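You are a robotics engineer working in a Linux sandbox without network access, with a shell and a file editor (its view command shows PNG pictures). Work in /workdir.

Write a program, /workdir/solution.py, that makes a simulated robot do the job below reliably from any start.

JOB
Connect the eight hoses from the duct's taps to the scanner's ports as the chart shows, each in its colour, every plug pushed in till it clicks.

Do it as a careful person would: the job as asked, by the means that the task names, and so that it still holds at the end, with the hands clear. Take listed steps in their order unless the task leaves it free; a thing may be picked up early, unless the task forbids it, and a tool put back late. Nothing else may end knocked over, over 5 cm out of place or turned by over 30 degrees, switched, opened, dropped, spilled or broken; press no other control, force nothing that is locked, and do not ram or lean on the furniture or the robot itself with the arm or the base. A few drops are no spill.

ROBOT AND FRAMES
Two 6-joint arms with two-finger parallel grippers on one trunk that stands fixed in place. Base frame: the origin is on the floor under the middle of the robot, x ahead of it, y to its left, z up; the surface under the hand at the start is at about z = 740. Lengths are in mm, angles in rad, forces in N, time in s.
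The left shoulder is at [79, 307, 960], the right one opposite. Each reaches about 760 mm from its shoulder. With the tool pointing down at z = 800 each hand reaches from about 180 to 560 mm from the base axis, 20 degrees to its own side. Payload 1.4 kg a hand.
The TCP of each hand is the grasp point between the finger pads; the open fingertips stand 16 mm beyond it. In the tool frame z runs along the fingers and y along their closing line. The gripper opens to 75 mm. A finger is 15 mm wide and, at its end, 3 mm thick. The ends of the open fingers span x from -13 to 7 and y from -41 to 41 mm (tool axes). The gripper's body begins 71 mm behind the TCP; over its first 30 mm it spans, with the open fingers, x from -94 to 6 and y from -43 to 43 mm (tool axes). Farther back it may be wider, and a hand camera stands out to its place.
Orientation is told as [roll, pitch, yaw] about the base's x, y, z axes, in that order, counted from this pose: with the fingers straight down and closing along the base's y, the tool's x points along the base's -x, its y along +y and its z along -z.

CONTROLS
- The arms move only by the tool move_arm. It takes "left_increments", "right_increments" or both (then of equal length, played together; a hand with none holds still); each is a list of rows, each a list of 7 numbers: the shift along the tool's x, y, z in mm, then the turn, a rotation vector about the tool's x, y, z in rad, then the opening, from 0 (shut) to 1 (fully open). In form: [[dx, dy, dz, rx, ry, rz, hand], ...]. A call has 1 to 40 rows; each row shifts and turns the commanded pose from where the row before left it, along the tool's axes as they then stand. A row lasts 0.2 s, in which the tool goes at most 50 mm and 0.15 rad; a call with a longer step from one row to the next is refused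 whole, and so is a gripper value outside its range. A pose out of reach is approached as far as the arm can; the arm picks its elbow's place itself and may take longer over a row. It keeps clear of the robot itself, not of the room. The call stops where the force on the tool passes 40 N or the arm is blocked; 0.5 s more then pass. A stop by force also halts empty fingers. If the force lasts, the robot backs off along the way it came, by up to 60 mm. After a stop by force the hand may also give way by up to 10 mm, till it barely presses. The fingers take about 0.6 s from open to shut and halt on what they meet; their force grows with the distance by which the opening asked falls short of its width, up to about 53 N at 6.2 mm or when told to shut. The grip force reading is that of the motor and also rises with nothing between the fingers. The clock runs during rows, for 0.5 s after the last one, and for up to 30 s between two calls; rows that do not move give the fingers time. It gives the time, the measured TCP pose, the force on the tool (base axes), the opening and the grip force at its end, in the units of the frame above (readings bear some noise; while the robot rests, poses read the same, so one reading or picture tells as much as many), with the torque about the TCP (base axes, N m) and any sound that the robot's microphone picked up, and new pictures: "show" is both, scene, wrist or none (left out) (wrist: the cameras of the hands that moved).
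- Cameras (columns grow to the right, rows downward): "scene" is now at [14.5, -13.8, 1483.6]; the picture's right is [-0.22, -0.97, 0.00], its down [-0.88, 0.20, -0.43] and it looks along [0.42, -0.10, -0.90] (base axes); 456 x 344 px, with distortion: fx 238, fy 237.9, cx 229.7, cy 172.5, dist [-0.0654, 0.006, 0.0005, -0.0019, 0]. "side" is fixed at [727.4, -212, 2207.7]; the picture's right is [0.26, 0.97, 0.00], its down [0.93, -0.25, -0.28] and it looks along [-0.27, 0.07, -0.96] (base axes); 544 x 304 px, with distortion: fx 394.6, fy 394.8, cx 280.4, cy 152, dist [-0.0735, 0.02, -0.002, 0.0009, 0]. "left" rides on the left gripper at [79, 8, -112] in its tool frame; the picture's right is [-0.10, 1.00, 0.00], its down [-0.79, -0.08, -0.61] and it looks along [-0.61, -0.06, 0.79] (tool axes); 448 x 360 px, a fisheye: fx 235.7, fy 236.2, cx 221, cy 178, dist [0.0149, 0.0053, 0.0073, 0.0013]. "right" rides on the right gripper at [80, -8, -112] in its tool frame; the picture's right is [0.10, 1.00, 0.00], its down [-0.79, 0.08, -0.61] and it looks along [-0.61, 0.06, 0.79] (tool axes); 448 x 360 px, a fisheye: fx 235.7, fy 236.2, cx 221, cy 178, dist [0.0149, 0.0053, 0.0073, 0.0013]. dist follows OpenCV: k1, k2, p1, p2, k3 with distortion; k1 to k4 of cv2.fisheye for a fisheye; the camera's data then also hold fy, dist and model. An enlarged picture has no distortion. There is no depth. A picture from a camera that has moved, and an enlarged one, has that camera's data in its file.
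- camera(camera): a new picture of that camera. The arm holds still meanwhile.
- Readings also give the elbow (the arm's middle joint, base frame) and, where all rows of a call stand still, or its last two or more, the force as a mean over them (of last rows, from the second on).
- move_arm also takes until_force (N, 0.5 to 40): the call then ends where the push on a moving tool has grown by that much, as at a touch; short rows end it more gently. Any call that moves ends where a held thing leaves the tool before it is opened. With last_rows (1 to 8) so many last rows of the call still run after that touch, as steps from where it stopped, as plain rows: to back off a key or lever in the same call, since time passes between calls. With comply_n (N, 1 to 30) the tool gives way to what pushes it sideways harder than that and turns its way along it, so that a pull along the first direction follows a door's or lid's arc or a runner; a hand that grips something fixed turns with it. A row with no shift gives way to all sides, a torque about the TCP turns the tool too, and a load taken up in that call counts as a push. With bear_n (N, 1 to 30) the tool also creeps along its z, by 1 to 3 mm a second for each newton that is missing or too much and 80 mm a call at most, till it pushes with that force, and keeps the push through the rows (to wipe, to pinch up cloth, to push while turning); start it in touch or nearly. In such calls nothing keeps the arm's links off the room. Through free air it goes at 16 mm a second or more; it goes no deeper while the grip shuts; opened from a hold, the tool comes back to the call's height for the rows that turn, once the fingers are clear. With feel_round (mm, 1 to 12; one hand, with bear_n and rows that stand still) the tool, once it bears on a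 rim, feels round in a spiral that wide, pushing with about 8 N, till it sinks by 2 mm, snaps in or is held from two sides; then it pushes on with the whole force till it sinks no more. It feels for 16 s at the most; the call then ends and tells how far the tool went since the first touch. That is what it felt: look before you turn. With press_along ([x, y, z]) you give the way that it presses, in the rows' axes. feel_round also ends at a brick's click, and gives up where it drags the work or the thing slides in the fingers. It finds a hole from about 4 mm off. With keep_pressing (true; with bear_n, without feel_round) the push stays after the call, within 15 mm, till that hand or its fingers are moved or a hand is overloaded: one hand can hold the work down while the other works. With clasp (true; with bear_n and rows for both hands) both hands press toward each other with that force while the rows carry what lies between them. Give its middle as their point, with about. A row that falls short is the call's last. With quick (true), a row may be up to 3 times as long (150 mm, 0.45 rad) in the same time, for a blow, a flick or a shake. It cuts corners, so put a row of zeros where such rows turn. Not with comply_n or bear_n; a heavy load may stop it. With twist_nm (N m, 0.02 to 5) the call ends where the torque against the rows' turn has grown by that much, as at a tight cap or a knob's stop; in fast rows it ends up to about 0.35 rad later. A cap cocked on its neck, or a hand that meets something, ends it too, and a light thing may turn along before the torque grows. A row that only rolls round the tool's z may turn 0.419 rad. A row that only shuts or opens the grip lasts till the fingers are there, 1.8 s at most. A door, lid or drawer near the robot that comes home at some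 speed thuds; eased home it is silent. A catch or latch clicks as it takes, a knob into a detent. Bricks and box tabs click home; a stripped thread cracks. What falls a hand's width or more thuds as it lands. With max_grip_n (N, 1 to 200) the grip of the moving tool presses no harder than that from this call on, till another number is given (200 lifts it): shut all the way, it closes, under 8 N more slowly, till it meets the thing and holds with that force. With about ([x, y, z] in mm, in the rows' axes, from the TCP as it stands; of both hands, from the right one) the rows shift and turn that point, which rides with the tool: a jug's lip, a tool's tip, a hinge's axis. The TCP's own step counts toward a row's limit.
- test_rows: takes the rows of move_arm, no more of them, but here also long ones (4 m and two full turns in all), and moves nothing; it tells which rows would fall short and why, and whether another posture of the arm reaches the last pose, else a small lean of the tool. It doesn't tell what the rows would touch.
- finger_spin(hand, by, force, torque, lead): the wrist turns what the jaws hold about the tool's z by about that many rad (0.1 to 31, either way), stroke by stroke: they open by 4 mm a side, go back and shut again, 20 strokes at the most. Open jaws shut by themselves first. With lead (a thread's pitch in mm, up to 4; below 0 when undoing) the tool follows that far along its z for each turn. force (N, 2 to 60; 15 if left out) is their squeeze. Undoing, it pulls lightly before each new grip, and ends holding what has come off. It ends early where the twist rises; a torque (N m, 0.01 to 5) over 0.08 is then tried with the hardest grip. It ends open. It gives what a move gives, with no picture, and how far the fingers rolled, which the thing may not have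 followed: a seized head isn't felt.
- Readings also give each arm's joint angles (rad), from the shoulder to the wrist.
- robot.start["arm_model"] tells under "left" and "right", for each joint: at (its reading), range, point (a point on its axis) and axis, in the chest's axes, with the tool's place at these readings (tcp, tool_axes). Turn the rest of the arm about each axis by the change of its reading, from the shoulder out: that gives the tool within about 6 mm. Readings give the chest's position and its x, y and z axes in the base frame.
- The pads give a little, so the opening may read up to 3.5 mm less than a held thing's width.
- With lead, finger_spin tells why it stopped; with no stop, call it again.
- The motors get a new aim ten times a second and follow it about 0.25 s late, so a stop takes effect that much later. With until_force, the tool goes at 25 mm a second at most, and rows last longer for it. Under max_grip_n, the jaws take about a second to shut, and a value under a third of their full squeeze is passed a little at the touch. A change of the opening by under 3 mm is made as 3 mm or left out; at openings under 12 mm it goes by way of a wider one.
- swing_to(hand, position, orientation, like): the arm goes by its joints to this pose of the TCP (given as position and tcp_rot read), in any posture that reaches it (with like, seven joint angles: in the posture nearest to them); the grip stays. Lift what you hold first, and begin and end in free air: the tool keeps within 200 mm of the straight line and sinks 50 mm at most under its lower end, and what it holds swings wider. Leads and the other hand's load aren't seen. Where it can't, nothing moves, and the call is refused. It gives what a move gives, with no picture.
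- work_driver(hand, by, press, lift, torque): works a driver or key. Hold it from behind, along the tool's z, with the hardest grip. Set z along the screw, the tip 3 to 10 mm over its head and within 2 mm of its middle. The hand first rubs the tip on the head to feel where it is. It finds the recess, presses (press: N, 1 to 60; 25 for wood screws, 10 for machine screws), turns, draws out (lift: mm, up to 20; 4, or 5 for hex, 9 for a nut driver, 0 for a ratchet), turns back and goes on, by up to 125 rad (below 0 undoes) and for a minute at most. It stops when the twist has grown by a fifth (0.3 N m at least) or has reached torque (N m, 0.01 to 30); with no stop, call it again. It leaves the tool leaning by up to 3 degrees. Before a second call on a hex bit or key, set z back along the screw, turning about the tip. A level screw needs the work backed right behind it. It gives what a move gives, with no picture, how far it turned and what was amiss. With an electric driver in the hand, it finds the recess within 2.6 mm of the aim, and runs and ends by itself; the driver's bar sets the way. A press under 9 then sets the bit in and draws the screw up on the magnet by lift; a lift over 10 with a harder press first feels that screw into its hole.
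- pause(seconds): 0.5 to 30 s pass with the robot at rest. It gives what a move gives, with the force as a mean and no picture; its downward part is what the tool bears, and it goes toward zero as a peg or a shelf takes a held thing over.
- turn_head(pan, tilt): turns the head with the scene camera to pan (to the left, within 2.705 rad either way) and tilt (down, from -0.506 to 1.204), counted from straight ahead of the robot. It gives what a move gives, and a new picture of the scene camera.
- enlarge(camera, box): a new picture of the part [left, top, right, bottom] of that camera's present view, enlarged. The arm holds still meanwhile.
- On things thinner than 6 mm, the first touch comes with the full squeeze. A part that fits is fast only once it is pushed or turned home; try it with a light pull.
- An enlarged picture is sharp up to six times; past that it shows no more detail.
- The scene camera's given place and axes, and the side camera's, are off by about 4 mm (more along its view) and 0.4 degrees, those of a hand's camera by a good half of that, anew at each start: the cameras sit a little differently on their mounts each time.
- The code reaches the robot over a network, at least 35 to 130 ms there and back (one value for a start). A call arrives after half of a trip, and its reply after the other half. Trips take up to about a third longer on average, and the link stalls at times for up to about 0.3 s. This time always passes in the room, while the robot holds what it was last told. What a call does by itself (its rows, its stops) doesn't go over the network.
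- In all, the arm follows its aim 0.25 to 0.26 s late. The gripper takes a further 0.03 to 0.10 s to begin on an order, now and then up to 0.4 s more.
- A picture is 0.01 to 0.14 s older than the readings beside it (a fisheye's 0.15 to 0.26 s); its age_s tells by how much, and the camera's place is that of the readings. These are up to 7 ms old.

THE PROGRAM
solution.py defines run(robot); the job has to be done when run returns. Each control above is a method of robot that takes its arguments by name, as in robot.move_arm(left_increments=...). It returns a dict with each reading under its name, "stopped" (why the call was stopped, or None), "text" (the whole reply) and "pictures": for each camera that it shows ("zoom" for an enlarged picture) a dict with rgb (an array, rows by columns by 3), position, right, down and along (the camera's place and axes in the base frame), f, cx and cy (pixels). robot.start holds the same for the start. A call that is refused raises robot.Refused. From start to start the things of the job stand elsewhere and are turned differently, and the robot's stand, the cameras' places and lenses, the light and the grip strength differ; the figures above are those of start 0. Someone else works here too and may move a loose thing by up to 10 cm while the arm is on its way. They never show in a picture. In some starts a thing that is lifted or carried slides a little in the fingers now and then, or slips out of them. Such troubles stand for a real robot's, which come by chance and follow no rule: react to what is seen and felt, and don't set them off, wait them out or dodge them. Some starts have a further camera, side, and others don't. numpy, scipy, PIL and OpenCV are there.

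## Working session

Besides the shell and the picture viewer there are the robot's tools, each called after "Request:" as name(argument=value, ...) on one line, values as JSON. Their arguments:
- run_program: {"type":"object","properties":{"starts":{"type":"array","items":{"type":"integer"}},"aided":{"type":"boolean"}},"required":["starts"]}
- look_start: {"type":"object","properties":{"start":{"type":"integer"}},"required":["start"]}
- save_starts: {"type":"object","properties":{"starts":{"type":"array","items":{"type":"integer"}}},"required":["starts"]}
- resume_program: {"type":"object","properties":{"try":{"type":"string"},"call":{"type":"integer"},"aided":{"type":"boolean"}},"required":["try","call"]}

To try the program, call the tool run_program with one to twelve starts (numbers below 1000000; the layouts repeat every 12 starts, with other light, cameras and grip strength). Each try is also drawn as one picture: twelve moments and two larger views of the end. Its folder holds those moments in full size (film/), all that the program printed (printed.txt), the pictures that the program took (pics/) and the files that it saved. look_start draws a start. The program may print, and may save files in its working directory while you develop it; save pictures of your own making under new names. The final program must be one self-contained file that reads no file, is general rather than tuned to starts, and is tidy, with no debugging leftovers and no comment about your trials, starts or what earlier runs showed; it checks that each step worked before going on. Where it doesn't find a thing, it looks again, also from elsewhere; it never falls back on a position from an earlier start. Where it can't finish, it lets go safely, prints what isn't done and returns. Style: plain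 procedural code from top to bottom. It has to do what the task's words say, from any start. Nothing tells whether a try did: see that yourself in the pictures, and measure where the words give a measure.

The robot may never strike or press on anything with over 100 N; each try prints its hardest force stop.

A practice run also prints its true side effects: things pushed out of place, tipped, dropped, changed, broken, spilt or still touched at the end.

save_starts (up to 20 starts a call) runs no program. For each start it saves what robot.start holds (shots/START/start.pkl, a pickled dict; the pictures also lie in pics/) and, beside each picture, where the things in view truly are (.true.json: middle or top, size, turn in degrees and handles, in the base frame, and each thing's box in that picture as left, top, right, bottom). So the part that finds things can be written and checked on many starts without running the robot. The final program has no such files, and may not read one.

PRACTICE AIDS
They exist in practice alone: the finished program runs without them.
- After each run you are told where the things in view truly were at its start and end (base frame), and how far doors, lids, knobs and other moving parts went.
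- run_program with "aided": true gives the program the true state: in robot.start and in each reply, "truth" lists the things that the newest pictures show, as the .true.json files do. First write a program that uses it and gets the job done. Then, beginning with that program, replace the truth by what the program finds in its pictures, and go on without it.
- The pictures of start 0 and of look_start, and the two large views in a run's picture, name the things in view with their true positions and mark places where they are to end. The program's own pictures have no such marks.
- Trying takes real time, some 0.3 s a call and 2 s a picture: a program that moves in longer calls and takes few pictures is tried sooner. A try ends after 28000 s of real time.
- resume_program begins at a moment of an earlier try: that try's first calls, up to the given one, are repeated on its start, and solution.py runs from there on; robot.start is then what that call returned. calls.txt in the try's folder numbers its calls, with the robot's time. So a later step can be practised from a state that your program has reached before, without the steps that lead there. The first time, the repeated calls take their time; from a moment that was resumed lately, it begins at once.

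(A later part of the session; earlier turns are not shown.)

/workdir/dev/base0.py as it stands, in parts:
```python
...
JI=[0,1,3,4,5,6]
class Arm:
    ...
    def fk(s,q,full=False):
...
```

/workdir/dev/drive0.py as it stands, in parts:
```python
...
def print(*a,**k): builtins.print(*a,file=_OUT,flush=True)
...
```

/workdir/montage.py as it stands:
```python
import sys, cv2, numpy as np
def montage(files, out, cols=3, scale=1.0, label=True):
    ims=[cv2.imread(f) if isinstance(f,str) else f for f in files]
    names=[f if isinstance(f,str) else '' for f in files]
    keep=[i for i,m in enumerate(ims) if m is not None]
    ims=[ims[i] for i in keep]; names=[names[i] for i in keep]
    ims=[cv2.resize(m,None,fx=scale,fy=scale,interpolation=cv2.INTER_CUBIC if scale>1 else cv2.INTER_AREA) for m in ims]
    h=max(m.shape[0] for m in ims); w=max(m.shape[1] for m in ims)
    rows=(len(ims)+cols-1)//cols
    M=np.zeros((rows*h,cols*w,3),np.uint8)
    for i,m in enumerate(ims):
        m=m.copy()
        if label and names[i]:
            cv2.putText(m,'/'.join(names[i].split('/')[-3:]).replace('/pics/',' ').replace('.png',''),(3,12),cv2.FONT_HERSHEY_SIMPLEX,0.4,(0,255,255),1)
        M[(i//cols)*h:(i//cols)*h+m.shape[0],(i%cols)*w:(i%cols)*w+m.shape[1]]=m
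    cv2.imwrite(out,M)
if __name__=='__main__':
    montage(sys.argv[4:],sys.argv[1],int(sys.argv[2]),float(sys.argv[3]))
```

```bash
cd /workdir; cat runs/008_start0/out.txt | sed 's/  */ /g'; sed 's/  */ /g' runs/008_start5/out.txt | sed -n '3,16p;38,52p'
```

```text
cmd [ 250. -450. 1000.] err [ 0.4 -1.3 -3.9] [ 0.23 0.17 -0. ] dq [ -4. 7. 8. -12. -2. -4.] F [0.9, 0.0, 0.4] [-0.03, -0.02, -0.03] t 2.0
cmd [ 330. 380. 1000.] err [-0.2 -0.2 -0.3] [0.45 0.67 0.4 ] dq [10. 5. -6. 5. 16. 10.] F [0.1, 0.2, 1.0] [0.02, 0.02, 0.03] t 3.7
cmd [450. 380. 900.] err [0.1 3.6 4.7] [ 1.27 -0.36 0.28] dq [ -1. -14. -4. 13. 13. -14.] F [-1.4, -1.0, 1.6] [0.03, 0.05, 0.02] t 5.5
cmd [450. 380. 900.] err [-0.2 2.5 4.1] [ 0.99 -0.26 0.14] dq [ -1. -12. -4. 13. 12. -11.] F [0.1, -0.3, 1.2] [0.03, 0.03, -0.03] t 6.3
cmd [450. 380. 900.] err [-0.2 2.5 4. ] [ 0.99 -0.26 0.14] dq [ -1. -12. -4. 13. 12. -11.] F [0.3, -0.2, 0.8] [0.03, 0.05, -0.02] t 7.8
cmd [450. 380. 903.] err [0. 2.1 0.9] [ 0.96 -0.24 0.21] dq [ 1. -5. 2. -0. 12. -9.] F [0.2, 0.5, 0.2] [0.03, -0.03, 0.02] t 8.6
cmd [450. 380. 906.] err [-0.5 1.9 -2.4] [ 0.88 -0.09 0.13] dq [ 1. 2. 9. -10. 12. -9.] F [-1.1, 0.0, -0.7] [0.05, -0.02, 0.03] t 9.4
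cmd [450. 380. 909.] err [-1.9 1.3 -6. ] [0.71 0.4 0.24] dq [ 1. 7. 13. -14. 12. -9.] F [0.2, -0.3, -0.5] [0.04, -0.01, 0.0] t 10.1
cmd [450. 380. 912.] err [-1.7 1.3 -7.1] [0.61 0.5 0.16] dq [ 1. 10. 15. -16. 12. -9.] F [-0.7, -0.8, -0.4] [0.04, 0.0, -0.01] t 10.9
cmd [450. 380. 915.] err [-2. 1.2 -6.9] [0.61 0.5 0.16] dq [ 1. 9. 15. -15. 12. -9.] F [-0.5, 0.1, -1.0] [0.06, -0.03, 0.0] t 11.7
cmd [450. 380. 912.] err [-1.9 1.2 -4.1] [0.61 0.5 0.16] dq [ 1. 3. 8. -1. 12. -9.] F [-0.1, -0.4, 0.8] [-0.01, 0.01, 0.01] t 12.5
cmd [450. 380. 909.] err [-1.6 1.3 -0.8] [0.63 0.37 0.2 ] dq [ 1. -4. 1. 8. 12. -9.] F [0.5, 0.0, 0.4] [0.02, 0.06, 0.01] t 13.3
cmd [450. 380. 906.] err [0.6 3. 3.6] [ 0.92 -0.35 0.21] dq [-1. -9. -5. 9. 12. -9.] F [-0.4, -0.6, 1.0] [-0.02, 0.04, 0.04] t 14.0
cmd [450. 380. 903.] err [1.2 3.1 5.1] [ 0.97 -0.49 0.24] dq [ -1. -10. -9. 9. 12. -9.] F [0.5, 0.2, 1.1] [0.02, 0.05, 0.0] t 14.8
cmd [450. 380. 900.] err [1. 2.6 4.2] [ 0.92 -0.35 0.21] dq [-1. -9. -6. 10. 12. -7.] F [-0.4, -0.1, 1.2] [-0.03, 0.07, -0.03] t 15.6
cmd [451.5 380. 900. ] err [-0.3 2.2 2.9] [ 0.84 -0.2 0.13] dq [ -1. -10. -1. 7. 10. -9.] F [0.4, 0.4, 0.7] [0.0, 0.04, -0.02] t 16.3
cmd [453. 380. 900.] err [-1.5 1.8 1.3] [ 0.71 -0.08 0.19] dq [ -1. -10. 4. 6. 9. -9.] F [-0.5, -0.9, 0.7] [-0.01, 0.04, -0.01] t 17.1
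cmd [454.5 380. 900. ] err [-3.4 1.9 -0.3] [0.57 0.21 0.14] dq [ -3. -10. 8. 6. 8. -10.] F [-2.0, -1.0, 0.4] [-0.01, 0.05, 0.01] t 17.9
cmd [456. 380. 900.] err [-4.6 1.6 -2.4] [0.43 0.51 0.22] dq [ -5. -7. 11. 5. 6. -10.] F [-2.3, -0.3, 0.9] [-0.02, 0.03, 0.01] t 18.6
cmd [454.5 380. 900. ] err [-3.1 1.5 -2.2] [0.37 0.35 0.16] dq [-3. -2. 6. 4. 8. -8.] F [-1.7, 0.0, 0.1] [0.05, 0.0, 0.01] t 19.4
cmd [453. 380. 900.] err [-1.6 1.7 -2.2] [0.37 0.35 0.27] dq [-1. 2. 2. 4. 9. -7.] F [0.1, -0.5, -0.1] [0.01, -0.02, 0.03] t 20.1
cmd [451.5 380. 900. ] err [ 0. 2.1 -2.2] [0.44 0.33 0.37] dq [-1. 5. -3. 4. 10. -5.] F [0.4, -0.3, -0.1] [0.06, -0.01, 0.02] t 20.9
cmd [450. 380. 900.] err [ 1.2 3. -1.8] [0.44 0.33 0.37] dq [-1. 10. -8. 3. 10. -4.] F [2.0, 0.4, -0.2] [0.03, -0.02, 0.03] t 21.7
cmd [450. 381.5 900. ] err [ 1.1 1.7 -1.8] [0.42 0.27 0.43] dq [ 2. 8. -5. 0. 11. -0.] F [0.3, -0.1, 0.5] [0.01, 0.05, 0.03] t 22.4
cmd [450. 383. 900.] err [ 1. 0.5 -1.4] [0.38 0.28 0.26] dq [ 5. 6. -2. -2. 12. 1.] F [1.1, 1.0, -0.3] [-0.03, 0.02, 0.03] t 23.2
cmd [450. 384.5 900. ] err [ 0.8 0.6 -1.3] [0.46 0.19 0.4 ] dq [ 5. 4. 1. -5. 14. 2.] F [0.5, -0.9, -0.4] [-0.04, 0.01, 0.0] t 24.0
cmd [450. 386. 900.] err [ 0.3 0.5 -1.3] [0.51 0.05 0.43] dq [ 4. 1. 4. -8. 14. 2.] F [0.4, -0.5, 0.1] [0.0, -0.02, 0.0] t 24.8
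cmd [450. 384.5 900. ] err [ 0.4 1.6 -1.3] [0.45 0.08 0.28] dq [ 0. 4. 1. -5. 10. -2.] F [0.2, 0.5, -0.7] [0.0, 0.0, 0.0] t 25.5
cmd [450. 383. 900.] err [ 0.5 2.4 -1.3] [0.45 0.07 0.17] dq [-0. 6. -2. -3. 7. -6.] F [0.3, 0.7, -0.2] [0.0, 0.01, 0.01] t 26.3
cmd [450. 381.5 900. ] err [ 0.9 3. -1.3] [0.45 0.07 0.17] dq [-4. 8. -5. 0. 4. -7.] F [1.2, 1.5, 0.1] [-0.03, 0.0, -0.02] t 27.0
cmd [450. 380. 900.] err [ 0.6 3.4 -1.6] [0.36 0.11 0.14] dq [-6. 10. -6. 3. 1. -9.] F [1.4, 1.6, 0.0] [0.01, 0.02, 0.04] t 27.8
cmd [450. 380. 960.] err [-0.7 2.3 -6.5] [0.24 0.27 0.08] dq [ -4. 11. 11. -15. 1. -7.] F [-1.4, -0.8, -1.1] [0.01, -0.02, -0.03] t 28.8
cmd [450. 380. 960.] err [-0.9 1.9 -6.6] [0.2 0.35 0.1 ] dq [ -4. 11. 11. -14. 1. -7.] F [0.8, 0.0, -1.6] [-0.02, -0.03, -0.02] t 29.5
cmd [450. 380. 960.] err [-0.9 1.9 -6.5] [ 0.2 0.35 -0.02] dq [ -4. 11. 11. -14. 1. -7.] F [-0.3, -0.4, -1.6] [0.01, -0.04, 0.0] t 30.3
cmd [450. 380. 900.] err [1.5 3. 5.4] [ 0.6 -0.54 0.05] dq [ -4. -9. -11. 12. 1. -7.] F [-0.9, 0.7, 0.7] [-0.04, 0.04, -0.05] t 31.3
cmd [450. 380. 900.] err [1.9 3.3 5.7] [ 0.65 -0.68 0.02] dq [ -4. -9. -10. 8. 1. -9.] F [0.9, -0.2, 1.2] [0.01, 0.02, -0.01] t 32.0
cmd [420. 450. 900.] err [-0.5 -1.7 1.1] [ 0.78 -0.72 -0.51] dq [ 7. -17. 21. -19. 6. -7.] F [-1.9, -1.7, -1.0] [0.02, -0.06, -0.01] t 33.6
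cmd [420. 450. 790.] err [2.8 1.2 6.6] [ 0.83 -0.72 -0.42] dq [ 2. -18. -2. 3. 6. -7.] F [1.3, 0.6, 1.3] [-0.05, 0.02, -0.02] t 35.0
cmd [420. 450. 780.] err [3. 1.3 6.7] [ 0.84 -0.6 -0.43] dq [ 2. -17. -4. 5. 6. -7.] F [-0.5, 0.1, 1.7] [-0.03, 0.04, -0.02] t 35.9
cmd [420. 450. 770.] err [3.1 1.9 6.5] [ 0.79 -0.6 -0.34] dq [ 1. -15. -4. 4. 6. -7.] F [-0.7, -0.8, 0.5] [-0.06, 0.02, -0.02] t 36.9
cmd [420. 450. 760.] err [2.6 1.6 6.2] [ 0.79 -0.6 -0.34] dq [ 2. -16. -3. 5. 6. -7.] F [0.2, -0.2, 1.7] [-0.08, 0.06, -0.01] t 37.8
cmd [420. 450. 750.] err [3.5 2.1 6.1] [ 0.84 -0.72 -0.31] dq [ 1. -15. -3. 5. 6. -7.] F [0.8, -0.7, 0.8] [-0.05, 0.02, -0.05] t 38.8
cmd [420. 450. 740.] err [ 3.2 2.1 12.1] [ 0.79 -0.72 -0.34] dq [ 1. -35. -6. 25. 6. -7.] F [-3.5, -2.0, 7.8] [-0.02, 0.06, -0.05] t 39.8
cmd [420. 450. 730.] err [ 3.3 2. 21.6] [ 0.69 -0.71 -0.28] dq [ -1. -67. -6. 57. 2. -7.] F [-8.1, -2.3, 14.8] [-0.11, 0.05, -0.12] t 40.7
cmd [420. 450. 720.] err [ 3.4 2. 31.1] [ 0.44 -0.88 -0.37] dq [ -3. -97. -5. 87. -3. -7.] F [-14.2, -3.9, 26.4] [0.06, 0.09, -0.1] t 41.7
cmd [420. 450. 710.] err [ 2. 1.2 37.1] [-0.1 -0.48 0.06] dq [ -5. -122. -3. 116. -7. 0.] F [-16.3, -5.6, 33.7] [0.3, 0.14, 0.04] t 42.7
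 [48 move_arm] stopped in row 2 (left hand): the force on the tool passed its limit at 44 N (the readings are from after the stop); the commanded pose is now the measured one ['stops so far: 1, the hardest at 44 N', 'stopped in row 2 (left hand): the force on the tool passed its limit at 44 N (the readings are from after the stop); the commanded pose is now the measured one']
cmd [420. 450. 700.] err [ 3.8 0.9 52.1] [-0.54 -0.88 0.2 ] dq [ -5. -172. -4. 164. -12. 5.] F [-0.4, 0.4, 3.1] [-0.01, 0.05, 0.05] t 43.6
 [49 move_arm] None ['stops so far: 1, the hardest at 44 N']
cmd [420. 458. 700.] err [ 2.9 -4.9 52.2] [-0.79 -1. -0.06] dq [ 6. -176. 11. 151. -17. 14.] F [-2.9, -2.0, 3.5] [0.02, -0.01, 0.03] t 44.5
 [50 move_arm] None ['stops so far: 1, the hardest at 44 N']
cmd [420. 466. 700.] err [ 2.7 -11.6 52.8] [-2.17 -1.01 -0.59] dq [ 12. -178. 15. 159. -36. 21.] F [-3.0, -3.8, 3.5] [0.0, -0.01, 0.01] t 45.5
 [51 move_arm] None ['stops so far: 1, the hardest at 44 N']
cmd [420. 474. 700.] err [ 2.6 -18.2 53. ] [-3.69 -1.03 -1.09] dq [ 16. -177. 15. 169. -60. 27.] F [-1.2, -4.3, 5.6] [0.02, -0.04, 0.05] t 46.5
 [52 move_arm] None ['stops so far: 1, the hardest at 44 N']
cmd [420. 482. 700.] err [ 2.6 -25.3 53.2] [-5.23 -0.84 -1.47] dq [ 21. -175. 16. 182. -81. 36.] F [-2.6, -6.1, 6.1] [-0.01, -0.01, 0.05] t 47.4
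 [53 move_arm] None ['stops so far: 1, the hardest at 44 N']
cmd [420. 450. 850.] err [-1.7 1.4 39.8] [-0.6 -0.02 -0.06] dq [-10. -68. -89. 162. -12. -5.] F [-0.5, -0.5, -1.7] [0.01, -0.07, -0.01] t 49.2
cmd [450. 380. 900.] err [-0.6 2.9 2.5] [1.32 0.48 0.58] dq [ 3. -11. -8. 22. 26. -11.] F [-0.6, 0.3, 1.7] [0.02, 0.07, -0.02] t 5.6
cmd [450. 380. 900.] err [-0.6 3.1 2.5] [1.31 0.36 0.51] dq [ 3. -11. -8. 22. 26. -11.] F [-1.2, -0.1, 1.1] [0.0, 0.06, 0.02] t 6.4
cmd [450. 380. 900.] err [-0.7 3.2 2.5] [1.21 0.4 0.49] dq [ 1. -11. -8. 22. 24. -11.] F [1.0, 0.0, 1.1] [0.04, 0.03, 0.0] t 8.0
cmd [450. 380. 903.] err [-0.7 2.9 -0.4] [1.21 0.4 0.49] dq [ 3. -4. -2. 8. 24. -11.] F [0.4, 0.0, -0.4] [0.0, -0.03, -0.01] t 8.9
cmd [450. 380. 906.] err [-2.4 2.8 -4.1] [0.85 0.78 0.46] dq [ -1. 3. 5. 4. 17. -11.] F [0.3, 0.0, -0.2] [0.0, 0.03, 0.02] t 9.8
cmd [450. 380. 909.] err [-3.4 1.1 -7.8] [0.5 1.09 0.14] dq [ 1. 10. 9. -0. 15. -11.] F [-0.4, -0.7, -1.0] [0.05, -0.02, 0.04] t 10.7
cmd [450. 380. 912.] err [-3.6 0.8 -8.4] [0.51 1.21 0.21] dq [ 1. 12. 11. -2. 15. -9.] F [0.2, 0.2, -1.4] [0.04, -0.01, 0.05] t 11.4
cmd [450. 380. 915.] err [-3.6 0.8 -9.2] [0.51 1.21 0.21] dq [ 1. 13. 13. -5. 15. -9.] F [-0.7, -0.6, -1.3] [0.05, -0.02, -0.02] t 12.2
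cmd [450. 380. 912.] err [-3.6 0.8 -6.4] [0.51 1.21 0.21] dq [ 1. 6. 6. 8. 15. -9.] F [-0.7, -0.9, -1.2] [0.01, 0.0, 0.02] t 13.1
cmd [450. 380. 909.] err [-2.7 0.7 -2.9] [0.53 0.96 0.12] dq [ 3. -0. -1. 19. 15. -9.] F [-0.5, -0.2, -0.5] [0.03, 0.04, 0.0] t 13.9
cmd [450. 380. 906.] err [-0.6 1.6 1.1] [0.81 0.37 0.2 ] dq [ 1. -5. -7. 18. 15. -11.] F [0.9, -0.3, 0.9] [0.02, 0.05, 0.01] t 14.7
cmd [450. 380. 903.] err [-0.1 1.8 2.4] [0.85 0.29 0.07] dq [ 3. -7. -9. 21. 13. -9.] F [-0.3, 0.3, 1.3] [-0.02, 0.07, 0.0] t 15.5
cmd [450. 380. 900.] err [0.1 2.1 2.2] [0.85 0.29 0.18] dq [ 1. -5. -10. 20. 13. -11.] F [0.4, 0.5, 1.0] [-0.01, 0.04, 0.0] t 16.3
cmd [451.5 380. 900. ] err [-1.1 1.6 1.6] [0.79 0.31 0.09] dq [ 1. -7. -5. 20. 12. -10.] F [0.5, -0.6, -0.2] [0.0, -0.01, 0.04] t 17.1
cmd [420. 450. 790.] err [0.7 0.2 4.6] [ 0.7 0.09 -0.4 ] dq [ 4. -12. -7. 15. 9. -7.] F [-0.9, -1.0, 1.1] [-0.03, 0.06, 0.0] t 36.7
cmd [420. 450. 780.] err [0.9 1.2 5.1] [ 0.6 0.2 -0.34] dq [ 2. -12. -9. 21. 9. -7.] F [0.0, 0.2, 1.1] [-0.02, -0.01, -0.02] t 37.7
cmd [420. 450. 770.] err [0.4 0.8 4.9] [ 0.6 0.2 -0.34] dq [ 2. -14. -7. 20. 9. -9.] F [0.1, 0.2, 0.5] [-0.02, 0.03, -0.01] t 38.7
cmd [420. 450. 760.] err [0.3 1.2 4.7] [ 0.6 0.2 -0.23] dq [ 2. -13. -6. 19. 7. -9.] F [0.2, -0.3, -0.5] [-0.02, 0.02, -0.02] t 39.7
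cmd [420. 450. 750.] err [0.8 1.2 9.4] [ 0.6 0.09 -0.34] dq [ 2. -27. -8. 33. 9. -9.] F [-2.0, -1.0, 6.9] [-0.09, 0.07, -0.06] t 40.7
cmd [420. 450. 740.] err [ 0.6 1.7 18.3] [ 0.6 0.09 -0.17] dq [ 2. -58. -10. 67. 7. -7.] F [-6.4, -2.3, 16.3] [-0.13, 0.12, -0.06] t 41.7
cmd [420. 450. 730.] err [ 0.5 1.9 27.8] [ 0.35 0.03 -0.09] dq [ -2. -89. -11. 97. 4. -5.] F [-9.8, -3.7, 22.8] [-0.21, 0.16, -0.12] t 42.7
cmd [420. 450. 720.] err [ 0.7 0.7 36.5] [-0.2 -0.08 -0.23] dq [ -2. -119. -10. 130. -5. -3.] F [-14.4, -3.1, 31.5] [-0.3, 0.22, -0.17] t 43.7
 [47 move_arm] stopped in row 2 (left hand): the force on the tool passed its limit at 43 N (the readings are from after the stop); the commanded pose is now the measured one ['stops so far: 1, the hardest at 43 N', 'stopped in row 2 (left hand): the force on the tool passed its limit at 43 N (the readings are from after the stop); the commanded pose is now the measured one']
cmd [420. 450. 710.] err [ 0.8 0.3 49. ] [-1.19 -0.09 -0.12] dq [ -9. -159. -16. 182. -22. -2.] F [0.2, -0.6, 2.1] [-0.03, 0.03, 0.02] t 44.8
 [48 move_arm] None ['stops so far: 1, the hardest at 43 N']
cmd [420. 450. 700.] err [ 1. 0.6 58.6] [-1.04 -0.31 -0.09] dq [ -9. -193. -11. 208. -22. -2.] F [-4.2, -0.6, 11.7] [-0.1, 0.11, -0.09] t 45.8
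 [49 move_arm] None ['stops so far: 1, the hardest at 43 N']
cmd [420. 458. 700.] err [ 0.1 -4.8 58.6] [-1.82 -0.61 -0.04] dq [ -3. -198. 6. 194. -31. 12.] F [-6.9, -2.8, 12.2] [-0.12, 0.03, -0.03] t 46.8
 [50 move_arm] None ['stops so far: 1, the hardest at 43 N']
```

```bash
cd /workdir/dev; cat > t6.py <<'E'
from base0 import *
np.set_printoptions(precision=3)
for run in('008_start0','008_start5'):
    L=pickle.load(open(f'../runs/{run}/log.pkl','rb')); h='left'
    a=Arm(L[0][2]['arm_model'][h])
    T=[];D=[]
    for n,k,r in L[2:48]:
        if r['stopped']: break
        q=np.array(r[h+'_joint angles'])[JI]; p,R,P,A=a.fk(q,True)
        tau=np.cross(A,(p-P)/1000)@np.array(r[h+'_force'])+A@np.array(r[h+'_torque'])
        T.append(tau);D.append(q-r['qc'])
    T=np.array(T);D=np.array(D)
    print(np.c_[T,D][-5:])
    print('K',(T*D).sum(0)/(D*D).sum(0))
L=pickle.load(open(f'../runs/007_start0/log.pkl','rb'))
for i in (19,23,27):
    r=L[i][2];q=np.array(r[h+'_joint angles'])[JI]; p,R,P,A=a.fk(q,True)
    print(np.cross(A,(p-P)/1000)@np.array(r.get(h+'_mean force',r[h+'_force']))+A@np.array(r[h+'_torque']))
E
python3 t6.py
```

```text
[[ 0.426 -0.345 -0.329 -0.121 -0.227  0.012  0.001 -0.015 -0.003  0.005  0.006 -0.007]
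 [ 0.244 -2.018 -0.019  0.375 -0.227  0.05   0.001 -0.035 -0.006  0.025  0.006 -0.007]
 [-0.279 -3.711  0.236  0.84  -0.21   0.048 -0.001 -0.067 -0.006  0.057  0.002 -0.007]
 [-0.647 -6.773  0.212  1.322 -0.122  0.049 -0.003 -0.097 -0.005  0.087 -0.003 -0.007]
 [-0.484 -8.907 -0.247  1.354 -0.13   0.13  -0.005 -0.122 -0.003  0.116 -0.007  0.   ]]
K [23.737 63.088 40.589 10.467 -2.43  -0.938]
[[ 0.158  0.202  0.124  0.052 -0.069  0.006  0.002 -0.013 -0.006  0.019  0.007 -0.009]
 [ 0.118 -2.006 -0.563  0.099 -0.206  0.033  0.002 -0.027 -0.008  0.033  0.009 -0.009]
 [-0.078 -4.514 -0.761  0.503 -0.29   0.108  0.002 -0.058 -0.01   0.067  0.007 -0.007]
 [-0.038 -6.111 -0.632  0.928 -0.475  0.156 -0.002 -0.089 -0.011  0.097  0.004 -0.005]
 [-0.88  -8.419 -0.849  1.291 -0.358  0.146 -0.002 -0.119 -0.01   0.13  -0.005 -0.003]]
K [12.148 64.623 50.99   6.37   0.176 -0.485]
[ 0.371 -1.179 -0.477 -0.265 -0.029  0.007]
[ 0.067 -3.445 -1.743 -1.528  0.175  0.025]
[-0.29  -3.623 -2.323 -1.651  0.279 -0.11 ]
```

```bash
cd /workdir; ls; ls dev runs; cat dev/base0.py; cat dev/drive0.py; cat dev/mk.sh dev/show.sh
```

```text
dev
montage.py
pics
runs
shots
solution.py
start0
tmp
dev:
base0.py
drive0.py
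e1.py
e2.py
e3.py
e4.py
e5.py
mk.sh
rig.npy
show.sh
t1.py
t2.py
t3.py
t4.py
t5.py
t6.py

runs:
002_start9
003_start0
004_start0
005_start0
006_start12
006_start13
006_start14
006_start15
006_start16
006_start17
006_start18
006_start19
006_start20
006_start21
006_start22
006_start23
007_start0
008_start0
008_start5
import numpy as np, cv2, pickle, time
from scipy.spatial.transform import Rotation as Rot
np.set_printoptions(precision=2, suppress=True, linewidth=160)
R0 = np.diag([-1.0, 1.0, -1.0])
def unit(v):
    v=np.asarray(v,float); return v/np.linalg.norm(v)
def rotv(v): return Rot.from_rotvec(v).as_matrix()
def logr(R): return Rot.from_matrix(R).as_rotvec()
def rpy2R(r): return Rot.from_euler('xyz',r).as_matrix()@R0
def R2rpy(R): return Rot.from_matrix(R@R0).as_euler('xyz')
def toolR(heading, tilt):
    """heading: where tool -x points (deg), tilt>0: fingers lean toward heading (camera goes under)"""
    return rotv([0,0,np.radians(heading)])@rotv([0,-np.radians(tilt),0])@R0
JI=[0,1,3,4,5,6]
class Arm:
    def __init__(s,m,chest=(0,0,960.)):
        s.at=np.array(m['at'])[JI]; s.rng=np.array(m['range'])[JI]
        s.pt=np.array(m['point'])[JI]+chest; s.ax=np.array([unit(a) for a in np.array(m['axis'])[JI]])
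        s.p=np.array(m['tcp'])+chest
        u,_,v=np.linalg.svd(np.array(m['tool_axes']).T); s.R=u@v
        s.K=[np.array([[0,-a[2],a[1]],[a[2],0,-a[0]],[-a[1],a[0],0]]) for a in s.ax]
        s.K2=[k@k for k in s.K]
    def fk(s,q,full=False):
        R=np.eye(3); t=np.zeros(3); P=[];A=[]
        for i in range(6):
            P.append(R@s.pt[i]+t); A.append(R@s.ax[i])
            d=q[i]-s.at[i]
            r=np.eye(3)+np.sin(d)*s.K[i]+(1-np.cos(d))*s.K2[i]
            t=t+R@(s.pt[i]-r@s.pt[i]); R=R@r
        if full: return R@s.p+t,R@s.R,np.array(P),np.array(A)
        return R@s.p+t,R@s.R
    def ik(s,p,R,q=None,n=40):
        q=np.array(s.at if q is None else q,float)
        for _ in range(n):
            pp,RR,P,A=s.fk(q,True)
            e=np.r_[(p-pp)/200,cv2.Rodrigues(R@RR.T)[0].ravel()]
            if np.abs(e).max()<1e-3: return q,True
            J=np.c_[np.cross(A,pp-P)/200,A].T
            dq=np.linalg.solve(J.T@J+1e-4*np.eye(6),J.T@e)
            dq*=min(1,0.5/np.abs(dq).max())
            q=np.clip(q+dq,s.rng[:,0],s.rng[:,1])
        return q,False
    def margin(s,q): return np.minimum(q-s.rng[:,0],s.rng[:,1]-q)
def camR(pic): return np.array([pic['right'],pic['down'],pic['along']],float).T
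def rays(pic,uv):
    uv=np.asarray(uv,float).reshape(-1,1,2)
    K=np.array([[pic['f'],0,pic['cx']],[0,pic.get('fy',pic['f']),pic['cy']],[0,0,1.]])
    if pic.get('model')=='fisheye': n=cv2.fisheye.undistortPoints(uv,K,np.array(pic['dist'],float))
    else: n=cv2.undistortPoints(uv,K,np.array(pic.get('dist',[0,0,0,0,0]),float))
    n=np.c_[n.reshape(-1,2),np.ones(len(n))]@camR(pic).T
    return n/np.linalg.norm(n,axis=1)[:,None]
def project(pic,P):
    c=(np.asarray(P,float).reshape(-1,3)-pic['position'])@camR(pic)
    K=np.array([[pic['f'],0,pic['cx']],[0,pic.get('fy',pic['f']),pic['cy']],[0,0,1.]])
    if pic.get('model')=='fisheye': return cv2.fisheye.projectPoints(c.reshape(-1,1,3),np.zeros(3),np.zeros(3),K,np.array(pic['dist'],float))[0].reshape(-1,2)
    return cv2.projectPoints(c,np.zeros(3),np.zeros(3),K,np.array(pic.get('dist',[0,0,0,0,0]),float))[0].reshape(-1,2)
def on_z(pic,uv,z):
    r=rays(pic,uv); p=np.array(pic['position'],float); return p+r*((z-p[2])/r[:,2])[:,None]
def tri(obs):
    A=np.zeros((3,3));b=np.zeros(3)
    for pic,uv in obs:
        r=rays(pic,uv)[0]; M=np.eye(3)-np.outer(r,r); A+=M; b+=M@np.array(pic['position'],float)
    return np.linalg.solve(A,b)
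def loadpic(f):
    import json
    f=f.replace('.png','').replace('.json','')
    p=json.load(open(f+'.json')); p['rgb']=cv2.imread(f+'.png')[:,:,::-1].copy()
    for k in ('position','right','down','along'): p[k]=np.array(p[k],float)
    return p
LOG=[]
G={}
def call(name,**kw):
    t0=time.time()
    r=getattr(G['robot'],name)(**kw)
    if 'left_position' in r: G['s']=r
    LOG.append((name,kw,r))
    extra=[l for l in r['text'].split('\n') if not l.startswith(('t:','left_','right_','chest','head','left joints','right joints'))]
    if name not in('enlarge','camera') and (extra or r.get('stopped')): print('   [%d %s]'%(len(LOG),name),r.get('stopped'),extra)
    return r
def pose(h):
    s=G['s']; return np.array(s[h+'_position'],float),rpy2R(s[h+'_tcp_rot'])
def joints(h): return np.array(G['s'][h+'_joint angles'])[JI]
def setup(robot):
    G['robot']=robot; G['s']=robot.start; LOG.append(('start',{},robot.start))
    G['grip']={h:min(1,robot.start[h+'_grip_width']/75) if robot.start[h+'_grasp_force']<5 else 0 for h in('left','right')}
    if 'arm_model' in robot.start: G['arm']={h:Arm(robot.start['arm_model'][h]) for h in('left','right')}
import builtins
_OUT=open("out.txt","w")
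def print(*a,**k): builtins.print(*a,file=_OUT,flush=True)
def save(): pickle.dump(LOG,open('log.pkl','wb'))
def rows_to(h,p,R,step=30,turn=0.12,nmin=1):
    p0,Ra=pose(h); p=np.array(p,float); w=logr(Ra.T@R)
    n=int(max(nmin,np.ceil(np.linalg.norm(p-p0)/step),np.ceil(np.linalg.norm(w)/turn)))
    return [[*((Ra@rotv(w*i/n)).T@(p-p0)/n),*(w/n),G['grip'][h]] for i in range(n)]
def goto(h,p,R,step=30,turn=0.12,fix=1,**kw):
    for k in range(1+fix):
        rows=rows_to(h,p,R,step,turn)
        for i in range(0,len(rows),40):
            r=call('move_arm',**{h+'_increments':[[float(x) for x in w] for w in rows[i:i+40]]},**kw)
        pp,RR=pose(h)
        print('goto',h,np.array(p,float),'err',pp-p,np.degrees(logr(RR@R.T)),'F',r[h+'_force'],'q',joints(h),'t',r['t'])
        if r['stopped']: break
    return r
def grip(h,v,n=1,**kw):
    G['grip'][h]=v
    r=call('move_arm',**{h+'_increments':[[0,0,0,0,0,0,float(v)]]*n},**kw)
    print('grip',h,r[h+'_grip_width'],r[h+'_grasp_force']); return r
def cam(c): return call('camera',camera=c)['pictures'][c]
def zoom(c,box): 
    r=call('enlarge',camera=c,box=[int(round(b)) for b in box]); return r['pictures']['zoom']
def zoom_at(c,P,half):
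    pic=dict(G['robot'].start['pictures'][c]) if c in G['robot'].start['pictures'] else None
    uv=project(pic,P)[0]
    return zoom(c,[uv[0]-half,uv[1]-half,uv[0]+half,uv[1]+half])
def truth(n=16,pre=''):
    for t in LOG[-1][2].get('truth',[])[:n]:
        if 'plug' in t['name']: print(pre,t['name'],t['centre'],t['yaw'],t['tilt'])
def tipzoom(h): return zoom(h,[171,120,271,220])
def goto2(T,step=35,turn=0.13,**kw):
    n=max(len(rows_to(h,*T[h],step,turn)) for h in T)
    r=call('move_arm',**{h+'_increments':[[float(x) for x in w] for w in rows_to(h,*T[h],step,turn,n)] for h in T},**kw)
    for h in T:
        pp,RR=pose(h); print('goto',h,np.array(T[h][0],float),'err',pp-T[h][0],np.degrees(logr(RR@T[h][1].T)),'F',r[h+'_force'],'q',joints(h),'t',r['t'])
    return r
def rel(h,dp,n=1,**kw):
    p,R=pose(h); d=R.T@np.array(dp,float)/n
    r=call('move_arm',**{h+'_increments':[[*map(float,d),0,0,0,float(G['grip'][h])]]*n},**kw)
    print('rel',dp,'moved',pose(h)[0]-p,'F',r[h+'_force'],'t',r['t'],'w',r[h+'_grip_width']); return r
def tplug(i): 
    t=[t for t in LOG[-1][2]['truth'] if 'plug' in t['name']][i]; return np.array(t['centre'])
#!/bin/bash
cat /workdir/dev/base0.py /workdir/dev/drive0.py "$@" > /workdir/solution.py
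#!/bin/bash
cd /workdir; R=${3:-$(ls -d runs/* | tail -1)}; cut -c1-260 $R/out.txt; tail -5 $R/printed.txt; python3 montage.py tmp/m.png ${1:-5} ${2:-0.8} $(ls $R/pics/*.png | grep -v /000_)
```

```bash
cd /workdir; cat dev/e4.py; echo ------; cat dev/e5.py; cat montage.py
```

```text
def run(robot):
    setup(robot)
    R=toolR(74,-35); P=np.array([354,104,747.])
    G['grip']['left']=0.45
    goto2({'right':([250,-400,1000],toolR(0,0)),'left':([330,200,900],toolR(40,-10))})
    goto('left',P-R[:,2]*10+[0,0,40],R,fix=0)
    goto('left',P-R[:,2]*9+[0,0,2],R,fix=0)
    grip('left',0)
    goto('left',P+[0,0,200],R,fix=0)
    H=np.array([386.3,-46.5,780]); R=toolR(-30,55)
    goto('left',H+[0,0,130],R,fix=0)
    goto2({'left':(H+[0,0,65],R),'right':([400,-180,880],toolR(90,45))}); cam('scene'); truth(3)
    rel('left',H+[0,0,22.5+20]-tplug(1)); cam('left'); zoom('left',[131,60,311,240]); cam('right'); zoom('right',[150,60,290,200]); zoom_at('scene',H,40); truth(3)
    rel('left',H+[0,0,22.5+5]-tplug(1)); zoom('left',[161,60,281,180]); zoom('right',[150,60,290,200]); cam('scene'); truth(3)
    rel('left',[0,0,-12],n=4,until_force=5); zoom('left',[161,60,281,180]); zoom('right',[150,60,290,200]); cam('scene'); truth(3)
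    d=[float(x) for x in pose('left')[1].T@[0,0,-1]]
    rel('left',[0,0,0],n=2,bear_n=25,feel_round=4,press_along=d); zoom('left',[161,60,281,180]); zoom('right',[150,60,290,200]); cam('scene'); truth(3)
    grip('left',0.3); rel('left',-pose('left')[1][:,2]*80,n=4); cam('right');  zoom_at('scene',H,60); truth(3)
    save()
------
CMD={}
def mv(h,p,R,n=None,**kw):
    p0,Ra=CMD[h]; p=np.array(p,float); w=logr(Ra.T@R)
    n=n or int(max(1,np.ceil(np.linalg.norm(p-p0)/30),np.ceil(np.linalg.norm(w)/0.12)))
    rows=[[float(x) for x in [*((Ra@rotv(w*i/n)).T@(p-p0)/n),*(w/n),G['grip'][h]]] for i in range(n)]
    r=call('move_arm',**{h+'_increments':rows},**kw); CMD[h]=(p,R)
    qc,ok=G['arm'][h].ik(p,R,joints(h)); r['qc']=qc
    pp,RR=pose(h)
    print('cmd',p,'err',pp-p,np.degrees(logr(RR@R.T)),'dq',np.round(1000*(joints(h)-qc)),'F',r[h+'_force'],r[h+'_torque'],'t',r['t'])
def run(robot):
    setup(robot)
    for h in('left','right'): CMD[h]=(pose(h)[0],R0.copy())
    h='left'; G['grip'][h]=0.2
    mv('right',[250,-450,1000],R0)
    R=toolR(-20,55); p=np.array([450,380,900.])
    mv(h,[330,380,1000],toolR(-20,30)); mv(h,p,R); mv(h,p,R); mv(h,p,R,n=5)
    for d in [[0,0,3]]*5+[[0,0,-3]]*5+[[1.5,0,0]]*4+[[-1.5,0,0]]*4+[[0,1.5,0]]*4+[[0,-1.5,0]]*4+[[0,0,60]]+[[0,0,0]]*2+[[0,0,-60]]+[[0,0,0]]:
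        p=p+d; mv(h,p,R)
    p=np.array([420,450,790.]); R=toolR(0,30); mv(h,[420,450,900],R); mv(h,p,R)
    for i in range(9):
        p=p+[0,0,-10]; mv(h,p,R,n=2)
    for i in range(4):
        p=p+[0,8,0]; mv(h,p,R,n=2)
    mv(h,[420,450,850],R)
    save()
import sys, cv2, numpy as np
def montage(files, out, cols=3, scale=1.0, label=True):
    ims=[cv2.imread(f) if isinstance(f,str) else f for f in files]
    names=[f if isinstance(f,str) else '' for f in files]
    keep=[i for i,m in enumerate(ims) if m is not None]
    ims=[ims[i] for i in keep]; names=[names[i] for i in keep]
    ims=[cv2.resize(m,None,fx=scale,fy=scale,interpolation=cv2.INTER_CUBIC if scale>1 else cv2.INTER_AREA) for m in ims]
    h=max(m.shape[0] for m in ims); w=max(m.shape[1] for m in ims)
    rows=(len(ims)+cols-1)//cols
    M=np.zeros((rows*h,cols*w,3),np.uint8)
    for i,m in enumerate(ims):
        m=m.copy()
        if label and names[i]:
            cv2.putText(m,'/'.join(names[i].split('/')[-3:]).replace('/pics/',' ').replace('.png',''),(3,12),cv2.FONT_HERSHEY_SIMPLEX,0.4,(0,255,255),1)
        M[(i//cols)*h:(i//cols)*h+m.shape[0],(i%cols)*w:(i%cols)*w+m.shape[1]]=m
    cv2.imwrite(out,M)
if __name__=='__main__':
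    montage(sys.argv[4:],sys.argv[1],int(sys.argv[2]),float(sys.argv[3]))
```

View /workdir/start0/pics/000_scene.png

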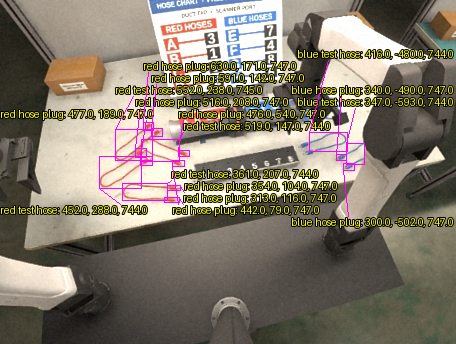

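```bash
cd /workdir; ls runs/007_start0/pics | grep png | tr '\n' ' '; python3 montage.py tmp/m.png 4 0.9 $(ls runs/007_start0/pics/*.png | grep -v /000_ | head -16); python3 montage.py tmp/m2.png 3 1.0 runs/006_start12/pics/00[2-9]*.png
```

```text
000_left.png 000_right.png 000_scene.png 000_side.png 010_scene.png 012_left.png 013_zoom.png 014_right.png 015_zoom.png 016_zoom.png 018_zoom.png 019_zoom.png 020_scene.png 022_zoom.png 023_zoom.png 024_scene.png 027_zoom.png 028_zoom.png 029_scene.png 032_right.png 033_zoom.png 
```

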